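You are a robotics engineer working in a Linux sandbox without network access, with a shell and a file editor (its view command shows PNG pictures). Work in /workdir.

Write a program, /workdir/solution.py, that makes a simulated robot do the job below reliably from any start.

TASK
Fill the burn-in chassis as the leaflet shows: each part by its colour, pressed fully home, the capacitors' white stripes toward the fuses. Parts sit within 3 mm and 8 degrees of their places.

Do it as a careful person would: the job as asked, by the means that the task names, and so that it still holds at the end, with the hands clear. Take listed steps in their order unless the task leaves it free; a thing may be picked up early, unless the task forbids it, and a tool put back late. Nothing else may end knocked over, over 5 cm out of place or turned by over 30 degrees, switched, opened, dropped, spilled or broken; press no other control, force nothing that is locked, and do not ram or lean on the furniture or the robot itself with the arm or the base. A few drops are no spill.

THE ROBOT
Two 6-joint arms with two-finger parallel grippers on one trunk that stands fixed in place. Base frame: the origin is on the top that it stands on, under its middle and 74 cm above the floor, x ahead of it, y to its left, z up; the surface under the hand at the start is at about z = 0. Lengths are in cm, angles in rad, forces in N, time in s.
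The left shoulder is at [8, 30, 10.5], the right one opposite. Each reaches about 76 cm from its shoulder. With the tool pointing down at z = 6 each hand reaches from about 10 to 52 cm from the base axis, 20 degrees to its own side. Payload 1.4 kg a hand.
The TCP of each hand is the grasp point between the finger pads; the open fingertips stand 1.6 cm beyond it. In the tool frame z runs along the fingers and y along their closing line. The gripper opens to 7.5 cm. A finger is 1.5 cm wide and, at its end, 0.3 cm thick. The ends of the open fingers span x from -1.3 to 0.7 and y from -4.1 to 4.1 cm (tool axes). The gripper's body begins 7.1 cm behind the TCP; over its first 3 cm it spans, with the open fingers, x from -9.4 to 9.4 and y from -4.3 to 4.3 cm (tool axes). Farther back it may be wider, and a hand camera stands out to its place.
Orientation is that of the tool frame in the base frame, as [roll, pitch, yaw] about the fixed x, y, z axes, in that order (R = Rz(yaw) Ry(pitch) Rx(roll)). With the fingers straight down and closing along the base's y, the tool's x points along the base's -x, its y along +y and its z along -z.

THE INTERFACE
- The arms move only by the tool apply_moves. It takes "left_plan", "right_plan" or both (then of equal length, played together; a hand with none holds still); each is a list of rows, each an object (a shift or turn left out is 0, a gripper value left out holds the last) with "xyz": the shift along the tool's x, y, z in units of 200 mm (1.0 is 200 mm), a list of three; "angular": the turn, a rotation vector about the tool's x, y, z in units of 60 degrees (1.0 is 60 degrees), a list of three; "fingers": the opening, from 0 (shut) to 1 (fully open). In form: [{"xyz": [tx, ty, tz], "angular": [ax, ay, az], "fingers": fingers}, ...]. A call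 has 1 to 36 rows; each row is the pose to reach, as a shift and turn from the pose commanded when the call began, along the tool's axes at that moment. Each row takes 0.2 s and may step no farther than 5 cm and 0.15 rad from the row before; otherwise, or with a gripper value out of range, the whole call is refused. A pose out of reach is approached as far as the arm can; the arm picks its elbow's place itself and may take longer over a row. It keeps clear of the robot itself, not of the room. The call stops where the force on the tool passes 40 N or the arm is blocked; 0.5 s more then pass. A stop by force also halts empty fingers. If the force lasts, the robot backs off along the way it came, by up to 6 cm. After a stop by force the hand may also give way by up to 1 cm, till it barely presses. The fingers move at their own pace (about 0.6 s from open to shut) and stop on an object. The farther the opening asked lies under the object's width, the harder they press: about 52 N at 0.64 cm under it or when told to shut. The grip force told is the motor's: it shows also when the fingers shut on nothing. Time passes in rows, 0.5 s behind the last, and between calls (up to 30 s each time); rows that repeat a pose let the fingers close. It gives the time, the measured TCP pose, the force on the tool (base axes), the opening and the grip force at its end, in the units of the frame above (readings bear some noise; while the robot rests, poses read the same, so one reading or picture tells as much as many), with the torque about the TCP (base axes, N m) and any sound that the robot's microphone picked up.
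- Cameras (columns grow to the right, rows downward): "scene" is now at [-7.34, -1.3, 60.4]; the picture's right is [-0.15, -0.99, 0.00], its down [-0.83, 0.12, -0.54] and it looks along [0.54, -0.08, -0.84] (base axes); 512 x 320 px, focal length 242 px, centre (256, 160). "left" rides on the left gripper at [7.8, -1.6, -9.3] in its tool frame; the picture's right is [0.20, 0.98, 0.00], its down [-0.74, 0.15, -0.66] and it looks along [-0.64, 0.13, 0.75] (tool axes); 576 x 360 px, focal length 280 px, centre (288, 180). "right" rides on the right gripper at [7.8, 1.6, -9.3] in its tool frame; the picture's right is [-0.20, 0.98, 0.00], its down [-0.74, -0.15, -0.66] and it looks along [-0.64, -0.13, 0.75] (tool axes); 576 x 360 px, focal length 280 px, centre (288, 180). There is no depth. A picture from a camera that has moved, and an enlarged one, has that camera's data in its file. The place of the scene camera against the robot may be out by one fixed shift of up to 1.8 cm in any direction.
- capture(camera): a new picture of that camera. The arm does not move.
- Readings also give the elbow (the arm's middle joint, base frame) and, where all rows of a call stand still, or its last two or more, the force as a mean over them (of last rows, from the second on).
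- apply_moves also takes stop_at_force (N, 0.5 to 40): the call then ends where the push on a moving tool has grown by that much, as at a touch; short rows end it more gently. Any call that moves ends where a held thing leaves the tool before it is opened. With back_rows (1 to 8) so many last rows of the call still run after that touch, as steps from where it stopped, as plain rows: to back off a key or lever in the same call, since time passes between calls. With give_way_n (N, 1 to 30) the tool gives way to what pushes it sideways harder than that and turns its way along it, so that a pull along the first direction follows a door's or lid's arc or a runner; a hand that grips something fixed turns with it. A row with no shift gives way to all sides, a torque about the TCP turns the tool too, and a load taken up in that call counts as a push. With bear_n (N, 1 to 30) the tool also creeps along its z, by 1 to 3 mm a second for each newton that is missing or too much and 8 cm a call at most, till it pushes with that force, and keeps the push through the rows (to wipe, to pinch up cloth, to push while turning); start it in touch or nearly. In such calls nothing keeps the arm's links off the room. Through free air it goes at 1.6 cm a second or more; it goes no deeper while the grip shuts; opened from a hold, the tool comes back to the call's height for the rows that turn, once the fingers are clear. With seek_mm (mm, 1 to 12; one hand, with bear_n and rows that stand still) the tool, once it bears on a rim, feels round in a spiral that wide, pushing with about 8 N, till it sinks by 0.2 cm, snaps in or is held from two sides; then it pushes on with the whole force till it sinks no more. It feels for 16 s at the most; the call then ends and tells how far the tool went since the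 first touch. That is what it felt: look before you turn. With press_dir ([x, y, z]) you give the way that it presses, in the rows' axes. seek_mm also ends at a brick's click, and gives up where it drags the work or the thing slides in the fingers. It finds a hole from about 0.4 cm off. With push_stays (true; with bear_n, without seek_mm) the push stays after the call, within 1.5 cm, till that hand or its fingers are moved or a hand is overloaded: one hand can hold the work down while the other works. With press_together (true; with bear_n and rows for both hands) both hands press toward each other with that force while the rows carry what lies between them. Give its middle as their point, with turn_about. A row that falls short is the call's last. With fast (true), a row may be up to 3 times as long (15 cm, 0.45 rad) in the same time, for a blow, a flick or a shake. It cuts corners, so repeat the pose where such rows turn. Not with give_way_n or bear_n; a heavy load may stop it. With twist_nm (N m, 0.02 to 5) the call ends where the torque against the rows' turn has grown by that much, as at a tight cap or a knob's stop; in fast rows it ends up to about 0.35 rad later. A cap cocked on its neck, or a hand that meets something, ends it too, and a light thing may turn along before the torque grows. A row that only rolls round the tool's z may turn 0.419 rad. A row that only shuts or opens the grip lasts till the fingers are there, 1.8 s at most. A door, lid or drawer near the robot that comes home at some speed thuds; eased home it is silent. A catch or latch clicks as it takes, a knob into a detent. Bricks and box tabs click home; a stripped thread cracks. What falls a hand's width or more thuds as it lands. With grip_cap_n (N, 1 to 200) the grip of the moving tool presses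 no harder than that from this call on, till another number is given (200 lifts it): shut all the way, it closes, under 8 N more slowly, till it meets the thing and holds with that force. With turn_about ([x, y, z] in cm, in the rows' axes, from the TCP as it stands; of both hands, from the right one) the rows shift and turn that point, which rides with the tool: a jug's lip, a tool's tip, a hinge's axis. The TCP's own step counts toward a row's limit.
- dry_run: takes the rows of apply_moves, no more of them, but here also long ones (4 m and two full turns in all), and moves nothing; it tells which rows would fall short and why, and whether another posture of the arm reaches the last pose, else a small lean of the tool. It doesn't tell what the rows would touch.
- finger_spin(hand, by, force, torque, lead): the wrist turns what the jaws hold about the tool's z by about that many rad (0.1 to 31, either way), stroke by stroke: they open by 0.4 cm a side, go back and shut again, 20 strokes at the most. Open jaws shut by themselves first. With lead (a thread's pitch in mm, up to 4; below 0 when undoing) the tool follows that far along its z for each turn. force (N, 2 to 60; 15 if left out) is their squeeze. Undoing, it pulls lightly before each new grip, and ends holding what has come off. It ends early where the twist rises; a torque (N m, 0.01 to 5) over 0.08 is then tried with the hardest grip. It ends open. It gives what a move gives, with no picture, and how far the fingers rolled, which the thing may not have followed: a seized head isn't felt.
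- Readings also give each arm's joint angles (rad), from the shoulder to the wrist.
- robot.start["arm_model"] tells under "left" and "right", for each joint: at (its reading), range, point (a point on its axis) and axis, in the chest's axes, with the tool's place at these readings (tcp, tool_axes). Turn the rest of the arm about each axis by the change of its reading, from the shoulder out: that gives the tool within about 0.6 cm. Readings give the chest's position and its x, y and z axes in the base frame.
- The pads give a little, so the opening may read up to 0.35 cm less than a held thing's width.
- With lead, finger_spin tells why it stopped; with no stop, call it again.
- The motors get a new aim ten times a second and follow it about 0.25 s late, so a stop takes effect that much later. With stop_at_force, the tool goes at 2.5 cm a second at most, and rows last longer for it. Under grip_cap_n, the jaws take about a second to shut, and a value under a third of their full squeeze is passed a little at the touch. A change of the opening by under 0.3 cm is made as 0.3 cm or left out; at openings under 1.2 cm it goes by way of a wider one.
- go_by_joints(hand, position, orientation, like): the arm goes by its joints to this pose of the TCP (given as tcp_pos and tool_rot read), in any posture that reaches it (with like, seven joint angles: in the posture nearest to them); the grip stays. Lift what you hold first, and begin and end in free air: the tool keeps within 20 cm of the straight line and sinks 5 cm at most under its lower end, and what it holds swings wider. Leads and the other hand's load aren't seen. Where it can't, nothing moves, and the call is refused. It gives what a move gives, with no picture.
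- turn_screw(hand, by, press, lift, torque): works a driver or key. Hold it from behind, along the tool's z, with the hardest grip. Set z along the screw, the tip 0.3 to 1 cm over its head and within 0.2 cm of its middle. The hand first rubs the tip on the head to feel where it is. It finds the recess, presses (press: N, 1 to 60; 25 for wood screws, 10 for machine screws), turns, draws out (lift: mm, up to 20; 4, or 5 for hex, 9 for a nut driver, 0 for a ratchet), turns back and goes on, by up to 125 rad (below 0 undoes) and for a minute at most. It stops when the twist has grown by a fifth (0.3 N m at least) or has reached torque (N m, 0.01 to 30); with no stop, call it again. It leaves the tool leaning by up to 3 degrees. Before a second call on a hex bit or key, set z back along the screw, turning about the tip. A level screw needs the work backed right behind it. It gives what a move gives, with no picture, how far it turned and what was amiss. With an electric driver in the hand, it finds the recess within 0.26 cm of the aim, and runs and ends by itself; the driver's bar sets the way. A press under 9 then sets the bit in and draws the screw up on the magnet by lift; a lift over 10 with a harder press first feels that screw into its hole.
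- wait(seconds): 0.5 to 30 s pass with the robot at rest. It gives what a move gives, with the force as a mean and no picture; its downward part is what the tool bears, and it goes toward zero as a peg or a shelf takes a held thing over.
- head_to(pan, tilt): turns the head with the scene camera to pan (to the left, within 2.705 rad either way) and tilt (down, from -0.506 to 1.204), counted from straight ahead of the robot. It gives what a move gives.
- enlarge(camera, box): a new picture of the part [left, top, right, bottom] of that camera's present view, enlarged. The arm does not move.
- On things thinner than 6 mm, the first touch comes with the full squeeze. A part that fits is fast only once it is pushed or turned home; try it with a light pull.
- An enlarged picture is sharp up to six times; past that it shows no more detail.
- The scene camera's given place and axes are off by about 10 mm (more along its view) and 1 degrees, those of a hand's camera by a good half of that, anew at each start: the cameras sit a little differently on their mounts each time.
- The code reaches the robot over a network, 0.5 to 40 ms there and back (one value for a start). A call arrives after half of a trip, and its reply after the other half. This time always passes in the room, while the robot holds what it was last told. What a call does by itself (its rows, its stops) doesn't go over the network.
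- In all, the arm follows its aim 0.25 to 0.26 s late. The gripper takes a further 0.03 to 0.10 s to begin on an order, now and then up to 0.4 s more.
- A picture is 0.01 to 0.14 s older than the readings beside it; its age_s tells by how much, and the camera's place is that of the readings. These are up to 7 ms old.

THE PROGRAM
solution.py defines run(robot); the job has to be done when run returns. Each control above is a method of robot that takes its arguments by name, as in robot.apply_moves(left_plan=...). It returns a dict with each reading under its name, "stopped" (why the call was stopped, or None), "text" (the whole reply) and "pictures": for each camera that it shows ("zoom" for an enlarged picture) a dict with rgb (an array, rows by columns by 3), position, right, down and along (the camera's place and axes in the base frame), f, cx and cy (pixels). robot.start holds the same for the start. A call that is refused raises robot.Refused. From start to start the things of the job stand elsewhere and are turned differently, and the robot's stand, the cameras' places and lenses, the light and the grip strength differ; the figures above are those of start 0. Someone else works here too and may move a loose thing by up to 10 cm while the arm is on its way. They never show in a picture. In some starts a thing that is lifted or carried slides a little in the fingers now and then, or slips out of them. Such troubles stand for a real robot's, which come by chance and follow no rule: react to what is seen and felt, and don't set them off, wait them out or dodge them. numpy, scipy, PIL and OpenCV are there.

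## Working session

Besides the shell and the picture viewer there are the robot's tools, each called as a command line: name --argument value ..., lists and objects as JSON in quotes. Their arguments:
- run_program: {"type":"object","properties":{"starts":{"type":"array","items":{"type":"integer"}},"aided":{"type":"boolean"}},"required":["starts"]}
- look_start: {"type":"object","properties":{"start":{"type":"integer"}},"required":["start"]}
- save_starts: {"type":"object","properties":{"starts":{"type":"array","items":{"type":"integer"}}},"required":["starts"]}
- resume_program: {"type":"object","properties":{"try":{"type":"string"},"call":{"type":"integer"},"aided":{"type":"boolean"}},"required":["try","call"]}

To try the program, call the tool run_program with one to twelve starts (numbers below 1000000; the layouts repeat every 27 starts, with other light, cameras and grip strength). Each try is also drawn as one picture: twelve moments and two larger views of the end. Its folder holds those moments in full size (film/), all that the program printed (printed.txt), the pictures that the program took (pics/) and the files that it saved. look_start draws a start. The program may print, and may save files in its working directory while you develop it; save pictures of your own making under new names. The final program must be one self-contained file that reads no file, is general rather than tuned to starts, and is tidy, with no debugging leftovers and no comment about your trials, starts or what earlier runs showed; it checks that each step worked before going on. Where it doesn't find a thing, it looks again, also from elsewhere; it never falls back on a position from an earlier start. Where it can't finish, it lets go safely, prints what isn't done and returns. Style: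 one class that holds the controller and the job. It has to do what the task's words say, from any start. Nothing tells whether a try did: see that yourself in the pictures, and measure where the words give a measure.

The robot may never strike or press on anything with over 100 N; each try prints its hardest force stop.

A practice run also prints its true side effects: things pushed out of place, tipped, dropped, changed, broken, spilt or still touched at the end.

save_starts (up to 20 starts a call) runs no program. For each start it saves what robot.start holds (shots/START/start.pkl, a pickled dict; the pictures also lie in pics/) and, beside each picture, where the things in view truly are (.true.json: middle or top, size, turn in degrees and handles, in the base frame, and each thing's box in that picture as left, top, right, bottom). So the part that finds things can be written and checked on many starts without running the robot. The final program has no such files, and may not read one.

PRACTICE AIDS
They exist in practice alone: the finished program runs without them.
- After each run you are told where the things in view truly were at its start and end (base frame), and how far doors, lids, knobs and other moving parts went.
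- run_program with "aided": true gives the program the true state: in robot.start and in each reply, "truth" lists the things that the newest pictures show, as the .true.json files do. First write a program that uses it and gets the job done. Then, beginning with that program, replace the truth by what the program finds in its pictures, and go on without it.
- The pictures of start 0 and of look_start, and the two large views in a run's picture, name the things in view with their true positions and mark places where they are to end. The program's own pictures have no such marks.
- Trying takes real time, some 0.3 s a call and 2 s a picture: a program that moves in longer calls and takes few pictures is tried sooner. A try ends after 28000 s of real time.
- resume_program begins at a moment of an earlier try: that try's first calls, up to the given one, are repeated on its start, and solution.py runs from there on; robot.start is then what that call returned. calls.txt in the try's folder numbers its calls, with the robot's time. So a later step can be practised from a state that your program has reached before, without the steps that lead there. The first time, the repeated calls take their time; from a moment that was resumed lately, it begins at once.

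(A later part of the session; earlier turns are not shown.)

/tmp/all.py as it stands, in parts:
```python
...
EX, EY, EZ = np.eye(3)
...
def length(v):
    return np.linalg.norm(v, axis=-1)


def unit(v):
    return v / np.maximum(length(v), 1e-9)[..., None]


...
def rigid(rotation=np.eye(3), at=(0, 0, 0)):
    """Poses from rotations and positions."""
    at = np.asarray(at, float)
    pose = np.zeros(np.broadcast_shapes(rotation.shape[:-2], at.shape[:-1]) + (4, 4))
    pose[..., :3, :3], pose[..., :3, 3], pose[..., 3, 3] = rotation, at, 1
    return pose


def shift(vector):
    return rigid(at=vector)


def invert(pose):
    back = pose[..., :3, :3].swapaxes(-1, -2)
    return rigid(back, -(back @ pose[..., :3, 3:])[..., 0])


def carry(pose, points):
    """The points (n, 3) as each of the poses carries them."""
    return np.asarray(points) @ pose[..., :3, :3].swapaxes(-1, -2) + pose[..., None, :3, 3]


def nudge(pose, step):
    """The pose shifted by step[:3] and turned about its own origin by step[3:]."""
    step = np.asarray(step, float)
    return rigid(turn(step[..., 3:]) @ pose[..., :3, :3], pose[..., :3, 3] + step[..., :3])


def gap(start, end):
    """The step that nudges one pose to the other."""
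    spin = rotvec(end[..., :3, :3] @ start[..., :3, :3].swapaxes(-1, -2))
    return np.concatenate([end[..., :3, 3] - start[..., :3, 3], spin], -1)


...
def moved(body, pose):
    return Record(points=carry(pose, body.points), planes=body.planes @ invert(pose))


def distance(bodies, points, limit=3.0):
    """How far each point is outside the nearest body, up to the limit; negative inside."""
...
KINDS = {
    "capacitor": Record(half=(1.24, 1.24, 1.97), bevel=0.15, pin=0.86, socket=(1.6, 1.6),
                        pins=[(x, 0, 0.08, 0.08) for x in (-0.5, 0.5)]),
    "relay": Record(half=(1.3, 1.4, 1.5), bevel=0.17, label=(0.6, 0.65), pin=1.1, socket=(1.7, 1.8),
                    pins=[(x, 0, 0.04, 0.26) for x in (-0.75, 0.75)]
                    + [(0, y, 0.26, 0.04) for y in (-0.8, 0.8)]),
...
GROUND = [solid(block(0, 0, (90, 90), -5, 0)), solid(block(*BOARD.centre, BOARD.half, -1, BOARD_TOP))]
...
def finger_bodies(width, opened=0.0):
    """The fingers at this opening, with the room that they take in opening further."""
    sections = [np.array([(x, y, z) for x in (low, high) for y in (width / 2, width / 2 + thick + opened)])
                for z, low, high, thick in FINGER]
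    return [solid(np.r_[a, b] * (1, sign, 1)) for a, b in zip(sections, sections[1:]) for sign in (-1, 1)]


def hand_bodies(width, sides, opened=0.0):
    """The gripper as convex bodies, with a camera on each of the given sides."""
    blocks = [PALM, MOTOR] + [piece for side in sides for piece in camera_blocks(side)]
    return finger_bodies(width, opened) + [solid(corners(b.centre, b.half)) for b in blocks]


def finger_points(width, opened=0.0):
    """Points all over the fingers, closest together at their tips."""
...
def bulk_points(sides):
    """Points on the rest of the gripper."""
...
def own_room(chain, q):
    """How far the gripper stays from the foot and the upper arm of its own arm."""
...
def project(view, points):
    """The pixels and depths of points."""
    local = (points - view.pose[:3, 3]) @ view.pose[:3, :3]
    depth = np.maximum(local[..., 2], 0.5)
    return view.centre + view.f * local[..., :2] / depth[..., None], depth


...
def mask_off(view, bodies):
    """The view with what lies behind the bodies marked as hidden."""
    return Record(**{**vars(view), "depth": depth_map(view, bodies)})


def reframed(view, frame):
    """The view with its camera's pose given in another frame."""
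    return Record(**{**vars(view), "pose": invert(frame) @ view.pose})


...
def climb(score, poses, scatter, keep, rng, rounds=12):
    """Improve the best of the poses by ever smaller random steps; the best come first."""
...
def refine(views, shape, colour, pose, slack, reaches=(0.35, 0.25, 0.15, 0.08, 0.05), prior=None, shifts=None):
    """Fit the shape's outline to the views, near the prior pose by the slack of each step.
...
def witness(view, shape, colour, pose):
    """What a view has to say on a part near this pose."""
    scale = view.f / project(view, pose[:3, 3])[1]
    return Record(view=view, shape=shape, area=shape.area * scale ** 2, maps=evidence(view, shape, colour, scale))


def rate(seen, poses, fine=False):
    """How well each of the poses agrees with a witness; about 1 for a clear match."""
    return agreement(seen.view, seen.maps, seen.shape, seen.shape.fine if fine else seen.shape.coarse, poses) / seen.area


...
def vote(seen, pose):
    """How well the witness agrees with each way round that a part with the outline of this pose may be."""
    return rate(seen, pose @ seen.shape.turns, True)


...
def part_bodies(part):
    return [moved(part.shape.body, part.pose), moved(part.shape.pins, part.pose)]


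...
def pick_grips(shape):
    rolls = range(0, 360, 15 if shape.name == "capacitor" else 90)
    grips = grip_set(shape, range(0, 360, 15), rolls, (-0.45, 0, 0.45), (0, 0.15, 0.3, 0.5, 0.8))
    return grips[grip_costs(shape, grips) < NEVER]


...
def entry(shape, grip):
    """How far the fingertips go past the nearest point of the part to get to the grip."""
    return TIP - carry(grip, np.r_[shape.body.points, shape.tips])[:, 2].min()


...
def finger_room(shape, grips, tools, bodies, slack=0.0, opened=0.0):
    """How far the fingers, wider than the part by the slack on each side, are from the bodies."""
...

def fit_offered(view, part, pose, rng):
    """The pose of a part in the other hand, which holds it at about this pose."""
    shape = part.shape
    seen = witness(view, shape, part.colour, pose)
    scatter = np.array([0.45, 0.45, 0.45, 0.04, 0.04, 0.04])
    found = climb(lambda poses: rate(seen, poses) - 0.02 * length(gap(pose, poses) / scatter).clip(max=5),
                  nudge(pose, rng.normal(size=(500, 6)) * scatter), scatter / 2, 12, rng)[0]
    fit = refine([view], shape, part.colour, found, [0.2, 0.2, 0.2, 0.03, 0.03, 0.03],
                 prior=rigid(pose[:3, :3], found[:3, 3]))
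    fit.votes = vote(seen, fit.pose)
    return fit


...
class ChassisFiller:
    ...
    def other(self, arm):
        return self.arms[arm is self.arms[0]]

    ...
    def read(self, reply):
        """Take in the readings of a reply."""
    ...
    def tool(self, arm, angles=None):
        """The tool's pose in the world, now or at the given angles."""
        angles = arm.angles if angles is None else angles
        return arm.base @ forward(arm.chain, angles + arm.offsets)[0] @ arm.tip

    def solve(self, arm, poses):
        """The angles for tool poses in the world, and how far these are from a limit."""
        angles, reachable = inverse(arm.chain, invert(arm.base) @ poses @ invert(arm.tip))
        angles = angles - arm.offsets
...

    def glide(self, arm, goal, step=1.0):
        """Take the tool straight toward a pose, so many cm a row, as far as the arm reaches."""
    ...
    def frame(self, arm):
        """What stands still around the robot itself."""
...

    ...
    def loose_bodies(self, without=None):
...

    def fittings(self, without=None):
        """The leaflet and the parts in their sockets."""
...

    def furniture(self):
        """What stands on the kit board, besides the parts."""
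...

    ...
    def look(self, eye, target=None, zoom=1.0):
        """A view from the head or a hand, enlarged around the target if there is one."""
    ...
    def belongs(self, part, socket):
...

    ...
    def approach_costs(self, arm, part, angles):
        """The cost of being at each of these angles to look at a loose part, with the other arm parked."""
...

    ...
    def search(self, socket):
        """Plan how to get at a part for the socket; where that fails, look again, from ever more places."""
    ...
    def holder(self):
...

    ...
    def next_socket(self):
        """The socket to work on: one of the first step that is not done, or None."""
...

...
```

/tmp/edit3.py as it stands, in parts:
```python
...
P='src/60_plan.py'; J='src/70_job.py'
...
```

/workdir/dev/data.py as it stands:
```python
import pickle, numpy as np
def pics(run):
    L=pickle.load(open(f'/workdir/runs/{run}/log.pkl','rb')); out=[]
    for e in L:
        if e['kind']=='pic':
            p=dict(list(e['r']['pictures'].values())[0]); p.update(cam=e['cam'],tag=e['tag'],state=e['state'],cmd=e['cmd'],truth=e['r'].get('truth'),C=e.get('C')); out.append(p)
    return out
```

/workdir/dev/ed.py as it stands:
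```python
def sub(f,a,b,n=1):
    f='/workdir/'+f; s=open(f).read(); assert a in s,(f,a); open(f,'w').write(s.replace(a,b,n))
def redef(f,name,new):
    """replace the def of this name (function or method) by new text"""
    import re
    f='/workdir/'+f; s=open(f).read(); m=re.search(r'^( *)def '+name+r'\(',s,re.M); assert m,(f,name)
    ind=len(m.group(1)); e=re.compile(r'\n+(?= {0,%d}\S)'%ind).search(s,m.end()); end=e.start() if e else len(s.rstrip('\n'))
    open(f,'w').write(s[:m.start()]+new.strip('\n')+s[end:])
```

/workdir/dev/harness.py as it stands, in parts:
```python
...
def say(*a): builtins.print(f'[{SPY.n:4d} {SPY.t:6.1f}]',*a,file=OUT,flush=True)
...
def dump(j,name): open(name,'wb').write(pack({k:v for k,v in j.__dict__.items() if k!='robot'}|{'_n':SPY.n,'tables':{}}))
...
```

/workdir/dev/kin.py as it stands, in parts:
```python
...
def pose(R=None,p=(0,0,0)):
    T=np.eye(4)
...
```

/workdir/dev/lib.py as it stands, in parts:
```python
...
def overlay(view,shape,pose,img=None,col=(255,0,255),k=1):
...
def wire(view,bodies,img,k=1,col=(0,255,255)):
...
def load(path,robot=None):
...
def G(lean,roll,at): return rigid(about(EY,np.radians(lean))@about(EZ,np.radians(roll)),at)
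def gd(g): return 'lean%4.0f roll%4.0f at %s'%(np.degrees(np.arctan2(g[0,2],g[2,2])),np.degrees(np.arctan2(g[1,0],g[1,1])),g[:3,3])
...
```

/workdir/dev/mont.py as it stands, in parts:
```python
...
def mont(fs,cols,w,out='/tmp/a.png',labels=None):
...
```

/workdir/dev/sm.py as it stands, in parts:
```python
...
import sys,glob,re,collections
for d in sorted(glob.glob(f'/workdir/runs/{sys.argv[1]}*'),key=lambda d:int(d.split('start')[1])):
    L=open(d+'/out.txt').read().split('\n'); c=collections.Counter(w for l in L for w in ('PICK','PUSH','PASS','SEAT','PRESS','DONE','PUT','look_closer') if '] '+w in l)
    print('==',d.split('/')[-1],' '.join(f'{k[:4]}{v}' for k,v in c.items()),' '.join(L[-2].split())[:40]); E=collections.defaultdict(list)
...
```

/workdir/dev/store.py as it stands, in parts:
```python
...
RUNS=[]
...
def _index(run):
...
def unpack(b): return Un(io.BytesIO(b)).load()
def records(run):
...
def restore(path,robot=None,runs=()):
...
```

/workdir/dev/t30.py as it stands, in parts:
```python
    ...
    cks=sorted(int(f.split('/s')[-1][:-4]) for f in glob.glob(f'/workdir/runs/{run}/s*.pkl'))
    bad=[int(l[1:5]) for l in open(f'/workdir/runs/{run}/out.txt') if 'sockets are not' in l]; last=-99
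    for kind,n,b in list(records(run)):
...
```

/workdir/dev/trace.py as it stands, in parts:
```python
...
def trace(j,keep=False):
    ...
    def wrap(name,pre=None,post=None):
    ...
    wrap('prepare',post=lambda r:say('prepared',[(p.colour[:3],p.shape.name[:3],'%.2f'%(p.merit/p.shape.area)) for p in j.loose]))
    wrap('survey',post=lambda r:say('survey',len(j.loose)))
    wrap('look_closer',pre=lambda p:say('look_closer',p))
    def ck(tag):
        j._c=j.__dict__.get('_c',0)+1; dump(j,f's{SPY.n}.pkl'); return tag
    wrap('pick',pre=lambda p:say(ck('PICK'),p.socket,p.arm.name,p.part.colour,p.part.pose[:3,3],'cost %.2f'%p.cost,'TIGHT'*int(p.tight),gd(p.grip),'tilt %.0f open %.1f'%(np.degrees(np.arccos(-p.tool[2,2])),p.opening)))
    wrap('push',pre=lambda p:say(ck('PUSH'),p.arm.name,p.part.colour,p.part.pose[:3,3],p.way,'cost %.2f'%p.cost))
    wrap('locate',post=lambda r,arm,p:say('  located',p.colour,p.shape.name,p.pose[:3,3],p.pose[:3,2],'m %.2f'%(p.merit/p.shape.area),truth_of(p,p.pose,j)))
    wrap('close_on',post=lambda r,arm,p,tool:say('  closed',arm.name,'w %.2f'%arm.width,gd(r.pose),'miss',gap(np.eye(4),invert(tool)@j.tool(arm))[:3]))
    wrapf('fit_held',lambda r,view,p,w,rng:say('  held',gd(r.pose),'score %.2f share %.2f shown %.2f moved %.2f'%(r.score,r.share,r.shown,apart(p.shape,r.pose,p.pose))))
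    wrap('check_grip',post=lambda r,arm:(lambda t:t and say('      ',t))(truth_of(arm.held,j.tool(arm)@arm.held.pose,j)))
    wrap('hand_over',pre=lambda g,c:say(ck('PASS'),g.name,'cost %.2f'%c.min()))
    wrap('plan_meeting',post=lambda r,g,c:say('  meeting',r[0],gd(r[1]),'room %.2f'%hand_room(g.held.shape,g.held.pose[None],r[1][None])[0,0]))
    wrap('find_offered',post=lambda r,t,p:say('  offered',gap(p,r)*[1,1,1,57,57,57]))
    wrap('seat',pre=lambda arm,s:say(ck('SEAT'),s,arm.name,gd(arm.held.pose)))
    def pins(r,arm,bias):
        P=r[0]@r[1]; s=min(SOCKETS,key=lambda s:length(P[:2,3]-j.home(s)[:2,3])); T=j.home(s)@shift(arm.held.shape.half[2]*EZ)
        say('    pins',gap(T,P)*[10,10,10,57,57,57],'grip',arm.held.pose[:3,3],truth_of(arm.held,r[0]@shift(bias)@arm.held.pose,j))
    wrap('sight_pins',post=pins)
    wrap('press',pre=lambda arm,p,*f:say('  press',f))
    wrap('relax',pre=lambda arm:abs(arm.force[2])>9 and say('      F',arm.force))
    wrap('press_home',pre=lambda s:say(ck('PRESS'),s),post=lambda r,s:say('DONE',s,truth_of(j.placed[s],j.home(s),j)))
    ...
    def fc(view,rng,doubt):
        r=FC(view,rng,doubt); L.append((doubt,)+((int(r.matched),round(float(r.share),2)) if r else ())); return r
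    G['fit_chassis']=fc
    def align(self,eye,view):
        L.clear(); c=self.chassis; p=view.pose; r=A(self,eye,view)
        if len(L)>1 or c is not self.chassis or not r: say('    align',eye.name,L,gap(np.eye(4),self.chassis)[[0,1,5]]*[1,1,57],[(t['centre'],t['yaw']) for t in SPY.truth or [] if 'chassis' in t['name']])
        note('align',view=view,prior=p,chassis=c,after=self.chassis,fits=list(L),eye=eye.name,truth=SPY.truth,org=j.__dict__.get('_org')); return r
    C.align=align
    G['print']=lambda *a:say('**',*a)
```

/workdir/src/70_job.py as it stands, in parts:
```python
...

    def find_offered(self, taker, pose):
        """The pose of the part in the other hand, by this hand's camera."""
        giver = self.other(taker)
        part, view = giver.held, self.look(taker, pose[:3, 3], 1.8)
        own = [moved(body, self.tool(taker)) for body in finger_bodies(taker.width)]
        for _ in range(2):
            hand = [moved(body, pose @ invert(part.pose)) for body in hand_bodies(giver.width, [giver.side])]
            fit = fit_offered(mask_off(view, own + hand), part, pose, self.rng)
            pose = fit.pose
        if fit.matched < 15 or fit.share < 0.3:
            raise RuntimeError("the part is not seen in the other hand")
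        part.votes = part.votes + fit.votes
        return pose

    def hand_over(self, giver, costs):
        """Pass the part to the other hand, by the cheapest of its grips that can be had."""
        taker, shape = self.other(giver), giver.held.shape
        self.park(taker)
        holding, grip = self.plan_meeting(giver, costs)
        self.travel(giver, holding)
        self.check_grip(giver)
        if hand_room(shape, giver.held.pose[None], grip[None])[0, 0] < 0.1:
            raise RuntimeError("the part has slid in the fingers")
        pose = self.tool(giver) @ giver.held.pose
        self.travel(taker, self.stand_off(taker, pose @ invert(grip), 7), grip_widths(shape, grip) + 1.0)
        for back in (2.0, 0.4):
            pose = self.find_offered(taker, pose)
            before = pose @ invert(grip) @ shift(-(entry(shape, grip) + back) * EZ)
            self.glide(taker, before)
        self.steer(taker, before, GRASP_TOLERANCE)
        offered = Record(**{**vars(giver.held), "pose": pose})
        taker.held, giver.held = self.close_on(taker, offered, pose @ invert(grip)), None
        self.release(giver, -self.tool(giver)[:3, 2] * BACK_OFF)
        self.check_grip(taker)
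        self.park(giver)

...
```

```bash
cd /workdir && cat > dev/t37.py <<'EOF'
exec(open('/workdir/dev/lib.py').read())
for a in sys.argv[1:]:
    run,n,k=a.split(':'); j=restore(f'035_start{run}/s{n}.pkl'); s=j.next_socket(); p=[p for p in j.loose if j.belongs(p,s)][int(k)]; sh=p.shape; print('==',a)
    for arm in j.arms:
        grips=pick_grips(sh); grips=grips[(p.pose@invert(grips))[:,2,2]<-.35]; tools=p.pose@invert(grips)
        ang,m=j.solve(arm,np.array([tools,tools@shift(-4.5*EZ),shift(2*EZ)@tools])); ok=m.min(0)>.03
        gr=finger_room(sh,grips,tools,GROUND,.4)>-.03
        walls=j.furniture()+j.fittings()+j.frame(arm)
        fr=finger_room(sh,grips,tools,walls,.3); bulk=distance(GROUND+walls+j.loose_bodies(p),carry(tools,bulk_points([arm.side]))).min(-1)
        fold=np.minimum(own_room(arm.chain,ang[0]),own_room(arm.chain,ang[1])); ap=j.approach_costs(arm,p,ang[1])
        print(arm.name,len(grips),'ground',gr.sum(),'reach',(ok&gr).sum(),'at pose only',((m[0]>.03)&gr).sum())
        seen=set()
        for i in np.flatnonzero(gr&(m.min(0)>-.1)):
            key=gd(grips[i])[:17]
            if key in seen: continue
            seen.add(key); print('   ',key,'tilt %.0f m'%np.degrees(np.arccos(-tools[i,2,2])),m[:,i],'q',ang[0,i],'fr %.2f bulk %.1f fold %.1f ap %.1f'%(fr[i],bulk[i],fold[i],ap[i]))
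print(arm.chain.low,arm.chain.high)
EOF
python3 dev/t37.py 29:566:0 50:1218:1
```

```text
== 29:566:0
left 270 ground 240 reach 0 at pose only 0
right 270 ground 240 reach 45 at pose only 45
    lean -60 roll 180 tilt 29 m [0.64 0.57 0.56] q [ 0.58  0.42 -0.29 -0.56 -0.14 -0.38] fr 0.63 bulk -0.5 fold 16.2 ap 0.2
    lean -45 roll 180 tilt 44 m [1.05 1.03 1.05] q [ 0.55  0.19  0.23 -1.1  -0.23 -0.35] fr -0.24 bulk -1.7 fold 18.9 ap 2.0
    lean -30 roll 180 tilt 59 m [0.96 0.93 0.96] q [ 0.52  0.09  0.58 -1.62 -0.32 -0.29] fr -0.74 bulk -1.8 fold 19.8 ap 2.0
== 50:1218:1
left 230 ground 115 reach 0 at pose only 52
right 230 ground 115 reach 52 at pose only 72
    lean  45 roll 180 tilt 43 m [ 0.11 -0.07  0.05] q [ 1.51  0.2   0.46  0.06 -0.2   1.34] fr -1.58 bulk -1.8 fold 2.1 ap 99.0
    lean  60 roll 180 tilt 28 m [0.29 0.11 0.22] q [ 1.54 -0.05  0.63 -0.12 -0.15  1.41] fr -1.19 bulk -1.1 fold 2.0 ap 99.0
    lean  75 roll 180 tilt 13 m [0.47 0.28 0.38] q [ 1.59 -0.31  0.8  -0.29 -0.08  1.49] fr -0.17 bulk -0.3 fold 1.2 ap 99.0
    lean  90 roll 180 tilt 2 m [0.63 0.43 0.54] q [ 1.67 -0.57  0.98 -0.46  0.02  1.58] fr 0.54 bulk 1.8 fold -0.2 ap 99.0
    lean 105 roll 180 tilt 17 m [0.51 0.53 0.58] q [ 1.8  -0.83  1.15 -0.58  0.16  1.69] fr 1.32 bulk 3.0 fold -1.2 ap 99.0
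    lean 120 roll 180 tilt 32 m [0.35 0.49 0.43] q [ 2.   -1.07  1.31 -0.67  0.39  1.83] fr 1.50 bulk 3.0 fold -0.4 ap 99.0
    lean 135 roll 180 tilt 47 m [0.22 0.38 0.3 ] q [ 2.3  -1.23  1.45 -0.69  0.71  2.05] fr 1.50 bulk 0.2 fold -2.3 ap 99.0
    lean-120 roll   0 tilt 32 m [0.2  0.35 0.23] q [ 2.52 -1.12  1.47 -0.53  0.53 -0.75] fr 1.50 bulk 2.7 fold -3.0 ap 99.0
    lean-105 roll   0 tilt 17 m [-0.09  0.01 -0.09] q [ 2.18 -1.07  1.33 -0.45  0.23 -1.07] fr 1.50 bulk 3.0 fold -2.3 ap 99.0
[-1.49 -1.93 -1.35 -2.9  -1.54 -0.99] [4.11 1.67 1.67 0.17 1.54 3.13]
```

```bash
cd /workdir && cat > dev/ctx.py <<'EOF'
# ctx.py RUNPREFIX regex nlines [max] : log lines before each match
import sys,glob,re
k=0
for d in sorted(glob.glob(f'/workdir/runs/{sys.argv[1]}*'),key=lambda d:int(d.split('start')[1])):
    L=[' '.join(l.split()) for l in open(d+'/out.txt')]; last=-99
    for i,l in enumerate(L):
        if re.search(sys.argv[2],l):
            n=int(re.findall(r'\d+',l)[0])
            if n-last>int(sys.argv[4] if len(sys.argv)>4 else 0):
                print(d.split('start')[1]+'@%d:'%n,' | '.join(re.sub(r'^\[.*?\] ','',x).replace('[ ','[').replace(' ]',']')[:125] for x in L[max(0,i-int(sys.argv[3])):i]))
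            last=n
EOF
python3 dev/ctx.py 035 "did not close on" 2 30; echo; python3 dev/ctx.py 035 "did not get round" 2 25
```

```text
28@868: offered [0.47 -0.77 0.45 0.29 0.63 0.91] | offered [0.28 -0.25 0.06 0.19 -0.41 0.22]
28@1071: offered [-0.05 0.1 0.01 0.07 0.15 0.18] | offered [-0.33 0.8 0.44 -0.3 -0.15 0.23]
28@1192: offered [0.45 1.25 0.22 -0.64 -0.77 0.42] | offered [0.11 0.22 -0.06 -0.1 0.86 0.12]
29@1123: offered [-1.1 -1.33 0.82 0.02 0.29 0.04] | offered [-0.33 0.15 -0.07 -0.09 -0.2 0.27]
29@1210: offered [-1.1 -0.78 -0.1 -1.02 -0.76 0.63] | offered [-0.39 0.03 -0.06 0.08 0.62 0.29]
31@874: offered [0.69 0.17 -0.07 0.53 -0.39 0.19] | offered [0.18 -0.14 0.06 -0.15 -0.47 -0.01]
31@1042: located yellow fuse [-3.07 10.59 4.53] [-0.91 0.04 0.41] m 1.10 err [0.4 0.11 -0.03] | located yellow fuse [-3.44 10.5 4.68] [-0.92 0.01 0.4] m 0.78 err [0.03 0.01 0.12]
31@1227: offered [-0.11 1.94 -0.34 0.97 1.05 -0.01] | offered [-0.04 0.94 -0.34 -0.05 -0.44 0.41]
31@1292: offered [-0.34 -1.12 -0.18 -1.47 0.33 -1.58] | offered [-0.62 -0.8 -0.07 -1.87 0.72 1.26]
34@223: offered [0.16 0.48 1.05 1.03 0.03 -0.62] | offered [-0.58 0.34 0.54 -0.57 0.17 0.]
34@1338: PICK F4 right blue [-13.71 20.64 3.18] cost 4.90 lean 45 roll 180 at [-0.36 0. 1.24] tilt 36 open 3.6 | located blue fuse [-13.36 20.71 3.19] [0.96 -0.03 -0.28] m 0.85 err [-0.5 -0.31 1.73]
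34@1387: PICK F4 right blue [-13.69 20.64 3.13] cost 7.24 lean 45 roll 180 at [0.36 0. 1.81] tilt 34 open 4.0 | located blue fuse [-13.4 20.67 3.19] [0.99 -0.03 -0.15] m 0.99 err [-0.53 -0.35 1.81]
36@530: offered [-0.06 -0.46 0.33 1.58 -0.69 0.6] | offered [-0.05 -0.5 0.18 -0.13 0.33 -0.19]
36@987: offered [0.22 -0.6 0.39 0.2 0.47 -0.6] | offered [0.03 -0.14 0.08 0.22 -0.18 -0.22]
36@1043: offered [-0.88 -0.66 0.3 0.32 0.55 -0.27] | offered [-0.8 -0.13 0.16 0.07 -0.08 0.21]
36@1280: offered [0.35 -0.87 0.36 0.57 -0.32 -0.66] | offered [-0.02 0.14 -0.06 0.14 -1.05 -1.22]
37@1051: offered [0.27 0. 0.2 -14.39 2.87 0.06] | offered [0.02 0.14 0.09 -0.25 -0.44 -0.61]
52@483: offered [0.09 -1.37 -0.11 0.63 0.57 -0.26] | offered [0.19 -0.82 -0.42 0.46 -0.99 -0.36]
52@691: offered [0.13 0.11 -0.08 1.18 -0.64 0.29] | offered [0.02 0.13 0.12 0.42 0.1 0.38]

29@87: PICK C1 left blue [16.66 18.08 1.27] cost 3.79 lean -60 roll -90 at [-0.77 0. 1.89] tilt 29 open 4.1 | located blue capacitor [16.76 18.32 1.27] [0.25 -0.97 0.02] m 0.77 err [0.06 0.2 -0.02]
29@355: PICK C4 left blue [16.83 18.23 1.2] cost 5.16 lean -75 roll-105 at [0.86 0. 1.22] tilt 22 open 3.1 | located blue capacitor [16.69 18.06 1.35] [0.24 -0.97 0.02] m 0.87 err [-0.01 -0.05 0.06]
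29@870: PICK J2 right red [-2.65 -30.54 1.43] cost 4.87 lean -60 roll 180 at [-0.5 0. 1.59] tilt 29 open 4.7 | located red link [-2.56 -30.53 1.36] [1. -0.09 -0.] m 0.96 err [0.24 -0. -0.04]
31@396: PICK C4 left blue [16.87 18.36 1.5] cost 2.88 lean 105 roll 75 at [-0.86 0. 1.83] tilt 20 open 4.1 | located blue capacitor [17.14 18.42 1.43] [-0.17 -0.99 -0.] m 1.05 err [0.07 -0.01 0.12]
31@650: offered [-0.15 0.01 0.04 -1.37 -0.25 -0.25] | offered [-0. 0.05 0.13 -0.09 -0.06 -0.09]
33@251: PICK C4 left blue [4.11 18.49 2.29] cost 11.41 TIGHT lean -60 roll -75 at [0.77 0. 1.16] tilt 38 open 4.1 | located blue capacitor [4.25 18.62 2.07] [0.09 -1. 0.03] m 0.83 err [0.19 0.09 -0.01]
34@947: PICK F2 right blue [-3.1 16.53 2.37] cost 0.17 lean 15 roll 90 at [0. 0. 1.45] tilt 13 open 2.6 | located blue fuse [-4. 17.01 2.51] [-0.04 -0.03 -1.] m 0.84 err [0.18 0.69 -1.17]
36@1174: PICK F2 right blue [-6.15 14.86 1.44] cost 2.81 lean -90 roll 0 at [-0.5 0. 1.1] tilt 3 open 4.0 | located blue fuse [-6.02 14.73 1.34] [-0.03 1. -0.06] m 1.49 err [0.27 -0.09 0.01]
37@937: offered [-0.49 -0.11 0.04 0.48 -2.14 15.96] | offered [0.04 -0.46 0.68 3.83 -0.95 0.98]
50@401: PICK C4 left blue [3.73 21.71 2.31] cost 2.35 lean 105 roll-150 at [-0.86 0. 1.33] tilt 13 open 3.5 | located blue capacitor [4.01 21.92 1.98] [-0.13 0.99 -0.] m 1.08 err [0.15 0.25 -0.02]
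50@582: PICK C4 left blue [6.09 23.36 2.09] cost 8.32 TIGHT lean 105 roll 105 at [-0.86 0. 1.53] tilt 32 open 3.1 | located blue capacitor [6.13 23.57 2.11] [-0.1 0.99 -0.03] m 1.17 err [0.19 0.3 0.1]
```

```bash
cd /workdir && cat > dev/t38.py <<'EOF'
exec(open('/workdir/dev/lib.py').read())
ims=[];lab=[]
for a in sys.argv[2:]:
    r_,n0=a.split('@'); n0=int(n0); run=f'{sys.argv[1]}_start{r_}'
    R=[(n,b) for kind,n,b in records(run) if kind=='fit_offered' and n0-9<n<=n0]
    j=restore(f'{run}/s{n0}.pkl'); giver=j.holder() or j.arms[0]; taker=j.other(giver)
    meet=[l for l in open(f'/workdir/runs/{run}/out.txt') if 'meeting' in l and int(l[1:5])<n0][-1]
    for n,b in (R[1],R[-1]):
        r=unpack(b); view,part,pose=r['args']; out=r['out']
        im=overlay(view,part.shape,out); k=j.arms.index(giver)
        wire(view,[moved(x,out@invert(part.pose)) for x in finger_bodies(r['widths'][k])[:2]],im,col=(0,255,0))
        if n==R[-1][0]: wire(view,[moved(x,j.tool(taker)) for x in finger_bodies(2.5)[:0]],im)
        c=project(view,out[:3,3])[0].astype(int); x0=np.clip(c[0]-150,0,im.shape[1]-300); y0=np.clip(c[1]-120,0,im.shape[0]-240); ims.append(im[y0:y0+240,x0:x0+300]); lab.append(f'{r_}@{n}')
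    c=[t for t in r['truth'] if part.colour in t['name'] and part.shape.name in t['name']]; mid=carry(out,[[0,0,KINDS[part.shape.name].pin/2]])[0]+r['org']; P=np.array([t['centre'] for t in c],float)
    e=mid-P[length(P-mid).argmin()]
    print(a,part.shape.name,'giver',giver.name[0],gd(part.pose),'| plan',' '.join(meet.split(']')[2:]).split('room')[0].strip(),'| got',(invert(j.tool(taker))@out)[:3,3],'w %.2f %.2f'%(taker.width,giver.width),'err(tool)',e@j.tool(taker)[:3,:3])
mont(ims,6,300,labels=lab)
EOF
python3 dev/t38.py 035 28@868 28@1071 28@1192 29@1123 31@874 31@1227 34@223 36@530 36@987 36@1043 52@483 52@691
```

```text
Traceback (most recent call last):
  File "/workdir/dev/t38.py", line 9, in <module>
    r=unpack(b); view,part,pose=r['args']; out=r['out']
                 ^^^^^^^^^^^^^^
ValueError: too many values to unpack (expected 3)
```

View /tmp/a.png

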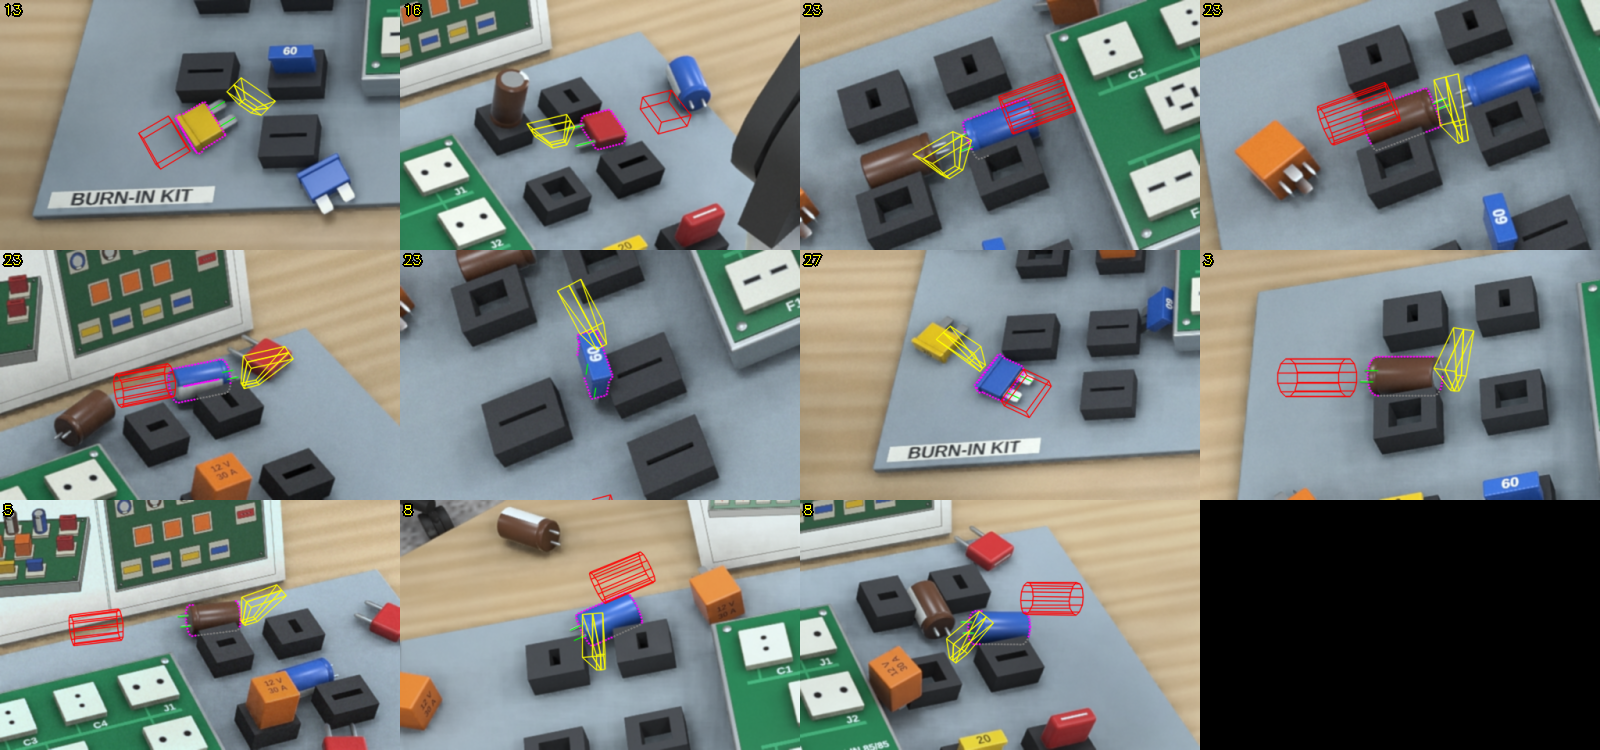

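```bash
cd /workdir && cat dev/store.py | head -40; python3 - <<'EOF'
exec(open('/workdir/dev/lib.py').read())
for kind,n,b in records('035_start28'):
    if kind=='fit_offered':
        r=unpack(b); print(n,type(r['args']),len(r['args'])); break
EOF
```

```text
# ---- dev: compact pickles; views are rebuilt from the pictures of the runs in RUNS
import pickle,glob,json,zlib,io,functools
RUNS=[]
@functools.lru_cache(8)
def _index(run):
    calls=[int(l.split()[0]) for l in open(f'/workdir/runs/{run}/calls.txt') if l.split()[-1] in('enlarge','capture')]
    fs=sorted((f for f in glob.glob(f'/workdir/runs/{run}/pics/*.png') if not f.split('/')[-1].startswith('000')),key=lambda f:int(f.split('/')[-1].split('_')[0]))
    return dict(zip(calls[len(calls)-len(fs):],fs))
def _view(n,pose,gains,depth):
    f=next(_index(r)[n] for r in RUNS if n in _index(r)); p=json.load(open(f[:-4]+'.json')); p['rgb']=cv2.imread(f)[...,::-1]
    v=_make_view(p,pose,gains); v.n=n; v.gains=gains
    v.depth=cv2.resize(np.frombuffer(zlib.decompress(depth),np.float16).reshape(v.size[::-1]//2).astype(np.float32),tuple(v.size),interpolation=cv2.INTER_NEAREST); return v
def _witness(view,name,colour,pose): return None
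def _shape(name): return SHAPES[name]
_make_view=make_view; _mkwitness=witness
class Pk(pickle.Pickler):
    def persistent_id(s,o):
        if type(o) is Record:
            d=vars(o)
            if 'hsv' in d: return ('_view',(o.n,o.pose,o.gains,zlib.compress(o.depth[::2,::2].astype(np.float16).tobytes(),1)))
            if 'pieces' in d and o.name in SHAPES: return ('_shape',(o.name,))
class Un(pickle.Unpickler):
    def persistent_load(s,p): return globals()[p[0]](*p[1])
def pack(o): b=io.BytesIO(); Pk(b,4).dump(o); return b.getvalue()
def unpack(b): return Un(io.BytesIO(b)).load()
def records(run):
    RUNS[:]=[run]; f=open(f'/workdir/runs/{run}/vis.pkl','rb')
    while True:
        try: yield pickle.load(f)
        except EOFError: return
def restore(path,robot=None,runs=()):
    RUNS[:]=[path.split('/')[0],*runs]; j=ChassisFiller.__new__(ChassisFiller); j.__dict__.update(unpack(open('/workdir/runs/'+path,'rb').read())); j.robot=robot; return j
140 <class 'bytes'> 18258
```

```bash
cd /workdir && sed -i "s/view,part,pose=r\['args'\]/view,part,pose=unpack(r['args'])/" dev/t38.py && rm -f /tmp/a.png && python3 dev/t38.py 035 28@868 28@1071 28@1192 29@1123 31@874 31@1227 34@223 36@530 36@987 36@1043 52@483 52@691
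```

```text
28@868 relay giver l lean -91 roll-180 at [0.76 0.01 0.93] | plan lean   0 roll -90 at [0.   0.   1.95 | got [ 0.18 -0.14  1.86] w 0.00 2.73 err(tool) [ 0.97 -0.09 -1.25]
28@1071 link giver r lean  90 roll-179 at [ 0.57 -0.01  1.14] | plan lean 150 roll -90 at [-0.64  0.    1.57 | got [-0.75 -0.03  1.6 ] w 0.30 3.02 err(tool) [ 0.53  0.05 -0.95]
28@1192 link giver r lean -44 roll   2 at [-0.46 -0.01  1.88] | plan lean 150 roll -90 at [-0.64  0.    1.57 | got [-0.54 -0.03  1.42] w 0.30 3.02 err(tool) [ 1.04  0.08 -1.64]
29@1123 fuse giver l lean -89 roll-180 at [ 0.47 -0.01  1.31] | plan lean   0 roll  90 at [0.   0.   1.57 | got [ 0.28 -0.18  1.56] w 0.00 2.81 err(tool) [ 1.02  0.27 -1.56]
31@874 link giver r lean 104 roll   0 at [0.44 0.01 1.15] | plan lean-150 roll -90 at [0.64 0.   1.57 | got [0.67 0.16 1.76] w 0.28 2.99 err(tool) [-0.54  0.08  0.69]
31@1227 fuse giver r lean 179 roll  90 at [-0.46 -0.02  2.17] | plan lean -36 roll 180 at [-0.66  0.    1.36 | got [-0.58 -0.11  1.42] w 0.00 0.78 err(tool) [ 1.53 -0.39 -2.44]
34@223 capacitor giver r lean -75 roll -76 at [ 0.57 -0.02  0.58] | plan lean  36 roll   0 at [1.16 0.   2.04 | got [ 1.2  -0.14  1.96] w 0.00 2.37 err(tool) [-0.86 -0.12 -1.49]
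36@530 relay giver l lean -76 roll 180 at [ 0.56 -0.01  0.59] | plan lean   0 roll -90 at [0.   0.   1.95 | got [-0.02  0.18  1.99] w 0.00 2.71 err(tool) [ 0.56 -0.11 -0.8 ]
36@987 fuse giver l lean -89 roll 180 at [ 0.7 -0.   1. ] | plan lean   0 roll -90 at [0.   0.   1.57 | got [-0.05  0.04  1.57] w 0.00 2.79 err(tool) [ 0.56 -0.08 -0.63]
36@1043 fuse giver l lean -90 roll   0 at [ 0.76 -0.01  0.94] | plan lean   0 roll -90 at [0.   0.   1.57 | got [ 0.09 -0.08  1.52] w 0.00 2.79 err(tool) [ 0.9   0.22 -1.49]
52@483 relay giver l lean-151 roll -90 at [0.75 0.   1.9 ] | plan lean -18 roll -90 at [-0.46  0.    1.88 | got [-0.63 -0.16  1.85] w 0.00 2.52 err(tool) [ 1.25 -0.04 -2.01]
52@691 link giver l lean 149 roll -90 at [-0.88 -0.01  1.71] | plan lean  18 roll -90 at [0.4  0.   1.68 | got [0.6  0.1  1.46] w 1.66 1.12 err(tool) [ 0.01  0.28 -0.07]
```

View /tmp/a.png

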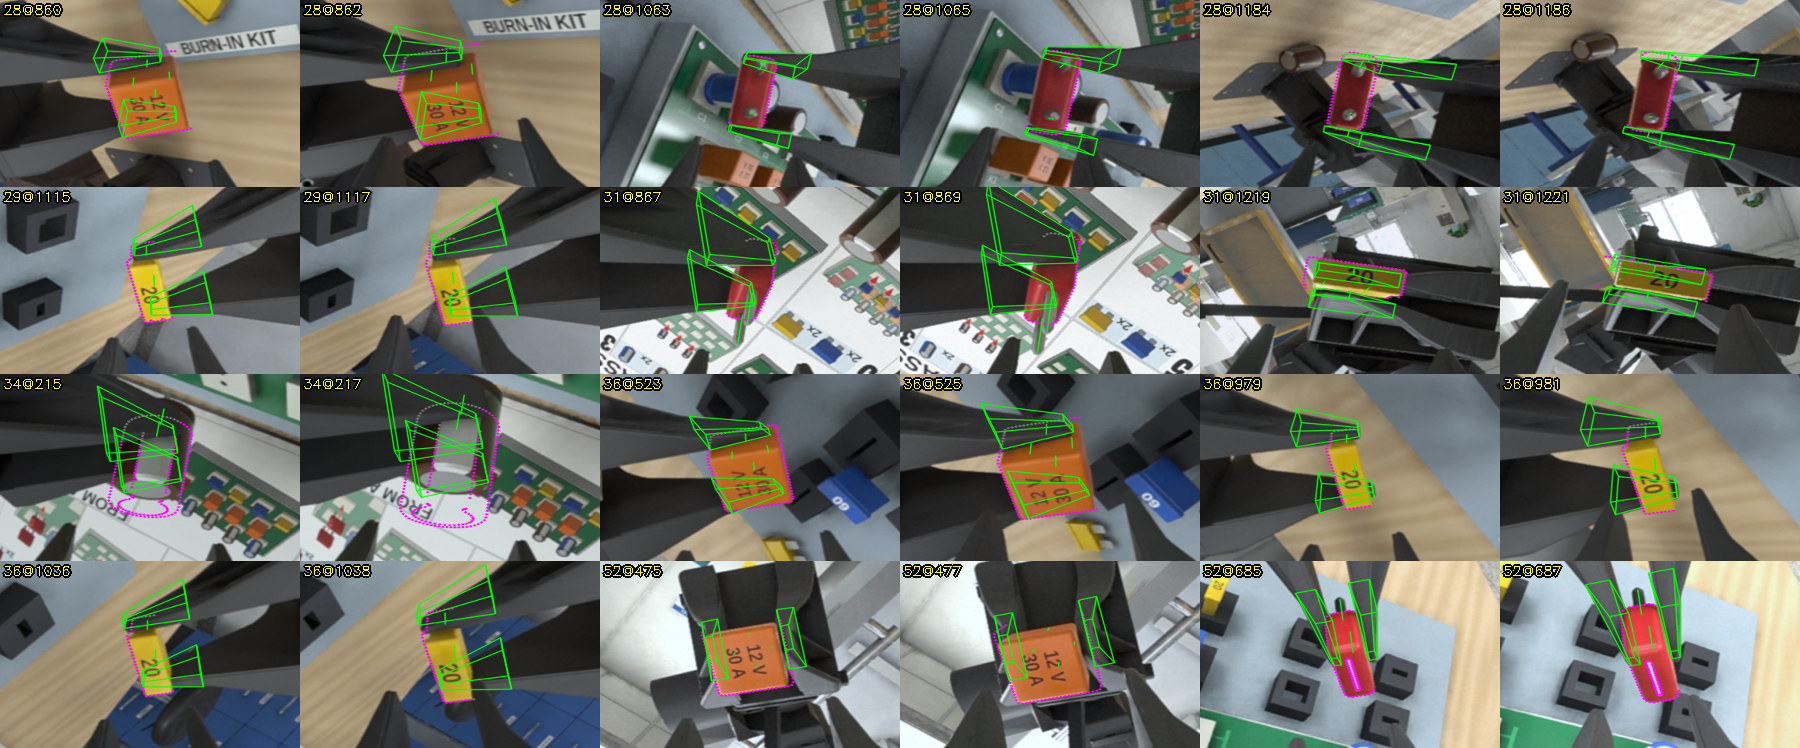

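```bash
cd /workdir && cat > dev/t39.py <<'EOF'
# collect handover looks: /tmp/offers.pkl ; stats of prior and result against truth
exec(open('/workdir/dev/lib.py').read())
D=[]
for d in sorted(glob.glob(f'/workdir/runs/{sys.argv[1]}*')):
    run=d.split('/')[-1]; R=[(n,b) for kind,n,b in records(run) if kind=='fit_offered']; last=-9; H=None
    for n,b in R:
        if n==last: H['looks'][-1]['b2']=b; continue
        if n-last>5: H=dict(run=run,looks=[]); D.append(H)
        H['looks'].append(dict(n=n,b=b,b2=b)); last=n
pickle.dump(D,open('/tmp/offers.pkl','wb'))
E=[]
for H in D:
    RUNS[:]=[H['run']]; r=unpack(H['looks'][0]['b']); view,part,pose=unpack(r['args']); r2=unpack(H['looks'][-1]['b2'])
    c=[t for t in r['truth'] if part.colour in t['name'] and part.shape.name in t['name']]
    if not c: continue
    P=np.array([t['centre'] for t in c],float); row=[]
    s=unit(pose[:3,3]-view.pose[:3,3]); a=unit(np.cross(view.pose[:3,1],s)); F=np.array([a,np.cross(s,a),s])
    for X in (pose,r['out'],r2['out']):
        mid=carry(X,[[0,0,KINDS[part.shape.name].pin/2]])[0]+r['org']; row+=list(F@(mid-P[length(P-mid).argmin()]))
    E.append(row+[H['run'] in('035_start34','035_start36','035_start37','035_start52')])
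E=np.array(E); E=E[(length(E[:,:3])<3)]; print(len(E))
E=E[E[:,-1]==0,:-1]
for q in (2,10,50,90,98): print(q,np.percentile(E,q,axis=0))
EOF
python3 dev/t39.py 035
```

```text
177
2 [-0.31 -0.26 -0.33 -0.47 -0.23 -0.7  -0.49 -0.37 -2.45]
10 [-0.24 -0.17 -0.2  -0.24 -0.15 -0.41 -0.24 -0.2  -1.32]
50 [ 0.01  0.01  0.01  0.07  0.07 -0.12  0.05  0.04 -0.11]
90 [0.26 0.2  0.17 0.22 0.26 0.11 0.26 0.23 0.24]
98 [0.37 0.24 0.23 0.38 0.34 0.29 0.4  0.33 0.8 ]
```

```bash
cd /workdir && cat > /tmp/e4.py <<'EOF'
exec(open('/workdir/dev/ed.py').read())
redef('src/40_plan.py','fit_offered','''
def fit_offered(view, part, pose, rng):
    """The pose of a part that the other hand holds at about this pose; the view tells nothing of its distance."""
    sight = unit(pose[:3, 3] - view.pose[:3, 3])
    side = unit(np.cross(view.pose[:3, 1], sight))
    frame = rigid(np.c_[side, np.cross(sight, side), sight])
    view, pose, shape = reframed(view, frame), invert(frame) @ pose, part.shape
    seen = witness(view, shape, part.colour, pose)
    scatter = np.array([0.25, 0.25, 0, 0.02, 0.02, 0.02])
    found = climb(lambda poses: rate(seen, poses) - 0.15 * length(poses[:, :3, 3] - pose[:3, 3]) ** 2,
                  nudge(pose, rng.normal(size=(300, 6)) * scatter), scatter / 2, 8, rng, 6)[0]
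    fit = refine([view], shape, part.colour, found, [0.1, 0.1, 0.005, 0.02, 0.02, 0.02], (0.25, 0.15, 0.08, 0.05),
                 rigid(pose[:3, :3], found[:3, 3]))
    fit.votes, fit.pose = vote(seen, fit.pose), frame @ fit.pose
    return fit
''')
EOF
python3 /tmp/e4.py && cat > dev/t40.py <<'EOF'
exec(open('/workdir/dev/lib.py').read())
D=pickle.load(open('/tmp/offers.pkl','rb')); rng=np.random.default_rng(0); E=[]; held={}; M=[]
for H in D:
    run=H['run']
    if run not in held: held[run]=[(n,b) for kind,n,b in records(run) if kind=='fit_held']
    RUNS[:]=[run]; r=unpack(H['looks'][0]['b']); view,part,pose=unpack(r['args']); r2=unpack(H['looks'][-1]['b2']); n=H['looks'][-1]['n']
    k=int(length(r['tools'][1][:3,3]-view.pose[:3,3])>0 and abs(length(r['tools'][1][:3,3]-view.pose[:3,3])-12.2)<abs(length(r['tools'][0][:3,3]-view.pose[:3,3])-12.2))
    f=fit_offered(view,part,pose,rng); T=r2['tools'][k][:3,:3]; M.append((length(f.pose[:3,3]-pose[:3,3]),f.matched,f.share))
    nxt=[b for m,b in held[run] if n<m<n+12]
    L=[l for l in open(f'/workdir/runs/{run}/out.txt') if l[0]=='[' and n<int(l[1:5])<n+8 and 'closed' in l]
    if not nxt or not L: continue
    h=unpack(nxt[0]); hp=unpack(h['args'])[1].pose; e=hp[:3,3]-h['out'][:3,3]
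    E.append(np.r_[[(e+(X[:3,3]-r2['out'][:3,3])@T)[[0,2]] for X in (pose,r2['out'],f.pose)]].ravel())
E=np.array(E); M=np.array(M); print(len(E),'prior | old | new  (x,z in taker frame)')
for q in (2,10,50,90,98): print(q,np.percentile(E,q,axis=0),np.percentile(M,q,axis=0))
EOF
python3 dev/t40.py
```

```text
143 prior | old | new  (x,z in taker frame)
2 [-0.33 -0.37 -0.31 -1.05 -0.3  -0.37] [ 0.04 12.04  0.36]
10 [-0.19 -0.24 -0.17 -0.41 -0.18 -0.26] [ 0.06 26.    0.77]
50 [-0.   -0.02  0.   -0.08 -0.04 -0.03] [ 0.19 51.    0.93]
90 [0.24 0.23 0.29 0.11 0.13 0.17] [  0.32 104.8    1.  ]
98 [0.4  0.32 0.59 0.29 0.21 0.26] [  0.46 133.32   1.  ]
```

```bash
cd /workdir && cat > /tmp/e5.py <<'EOF'
exec(open('/workdir/dev/ed.py').read())
F='src/70_job.py'
redef(F,'find_offered','''
    def find_offered(self, taker):
        """The pose of the part in the other hand, set right by this hand's camera if that sees it well."""
        giver = self.other(taker)
        part, pose = giver.held, self.tool(giver) @ giver.held.pose
        hands = [moved(body, self.tool(arm)) for arm in self.arms for body in hand_bodies(arm.width, [])]
        fit = fit_offered(mask_off(self.look(taker, pose[:3, 3], 1.8), hands), part, pose, self.rng)
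        if fit.matched < 15 or fit.share < 0.5:
            return pose
        part.votes = part.votes + fit.votes
        return fit.pose
''')
sub(F,'''        for back in (2.0, 0.4):
            pose = self.find_offered(taker, pose)
            before = pose @ invert(grip) @ shift(-(entry(shape, grip) + back) * EZ)
            self.glide(taker, before)
''','''        pose = self.find_offered(taker)
        before = pose @ invert(grip) @ shift(-(entry(shape, grip) + 0.4) * EZ)
        self.glide(taker, before)
''')
sub('dev/trace.py',"post=lambda r,t,p:say('  offered',gap(p,r)*[1,1,1,57,57,57]))","post=lambda r,t:say('  offered',gap(j.tool(j.other(t))@j.other(t).held.pose,r)*[1,1,1,57,57,57]))")
sub('dev/trace.py',"    wrap('close_on',post=","    wrap('close_on',pre=lambda arm,p,tool:j.__dict__.update(_goal=(arm.name,tool)),post=")
sub('dev/trace.py',"    G['print']=lambda *a:say('**',*a)","""    def pr(*a):
        say('**',*a)
        if 'the fingers did not' in str(a[-1]) and 'behind' not in str(a[-1]):
            arm=j.arms[j._goal[0]=='right']; say('   miss',gap(np.eye(4),invert(j._goal[1])@j.tool(arm))*[1,1,1,57,57,57],'w %.2f'%arm.width,'F',arm.force)
    G['print']=pr""")
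EOF
python3 /tmp/e5.py; cat > dev/t41.py <<'EOF'
exec(open('/workdir/dev/lib.py').read())
ims=[];lab=[]
for a in sys.argv[2:]:
    r_,n0=a.split('@'); n0=int(n0); run=f'{sys.argv[1]}_start{r_}'
    j=restore(f'{run}/s{n0}.pkl'); arm=min(j.arms,key=lambda a:j.tool(a)[2,3]); T=j.tool(arm); p=min(j.loose,key=lambda p:length(p.pose[:3,3]-T[:3,3]))
    g=invert(T)@p.pose; pts=carry(T,finger_points(arm.width))
    print(a,arm.name,gd(g),'w %.1f'%arm.width,'ground %.2f walls %.2f part %.2f'%tuple(distance(b,pts).min() for b in (GROUND,j.furniture()+j.fittings(),part_bodies(p))),'lag',((arm.aim-arm.q)*1000).round(),'F',arm.force)
    ix=_index(run); n=max(k for k in ix if k<=n0); from mont import picfile
    pj=json.load(open(ix[n][:-4]+'.json')); pj['rgb']=cv2.imread(ix[n])[...,::-1]
    ims.append(cv2.imread(ix[n])); lab.append(f'{r_}@{n}')
mont(ims,4,420,labels=lab)
EOF
python3 dev/t41.py 035 29@87 29@104 29@355 31@396 29@870 36@1174 50@401 50@420
```

```text
29@87 left lean -61 roll -89 at [-1.26  0.35  2.3 ] w 4.1 ground 0.11 walls 1.56 part 0.42 lag [-16.  32.   7. -41. -23.  -7.] F [-3.5  3.4  6.4]
29@104 left lean -60 roll -89 at [-1.1   0.1   2.26] w 4.1 ground 0.10 walls 1.86 part 0.66 lag [-16.  23.  23. -27. -23.  -2.] F [2.6 1.8 6.4]
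29@355 left lean -75 roll-105 at [0.79 0.05 1.72] w 3.5 ground 0.12 walls 0.40 part 0.52 lag [ -6.  34. -16. -29.  15.  -8.] F [-10.1   5.9   1.5]
31@396 left lean 105 roll  76 at [-0.83 -0.44  2.19] w 4.1 ground 0.07 walls 0.94 part 0.41 lag [  9.  42.  34. -44. -31. -23.] F [-2.4 -0.3  9.4]
29@870 right lean -61 roll   0 at [-1.14  0.23  2.15] w 4.7 ground 0.16 walls 0.32 part 0.58 lag [ 15.  31.  13. -54. -18.  16.] F [-6.5 -3.8 10.8]
36@1174 right lean -90 roll  -1 at [-0.66 -0.21  1.47] w 4.6 ground 0.39 walls 0.82 part 0.64 lag [ -5.  33.  30. -25.  18.  12.] F [0.6 1.4 7.3]
50@401 left lean 119 roll  60 at [-1.07  0.1   2.27] w 4.1 ground 0.08 walls 0.18 part 0.66 lag [-20.  29.  16. -31. -27.  -3.] F [-0.6  4.2  5.6]
50@420 left lean 104 roll  90 at [-1.38  0.35  3.14] w 3.1 ground 1.75 walls -0.05 part 0.37 lag [ -2.  68.  25. -69.  20.  10.] F [-2.7  3.2 13.2]
```

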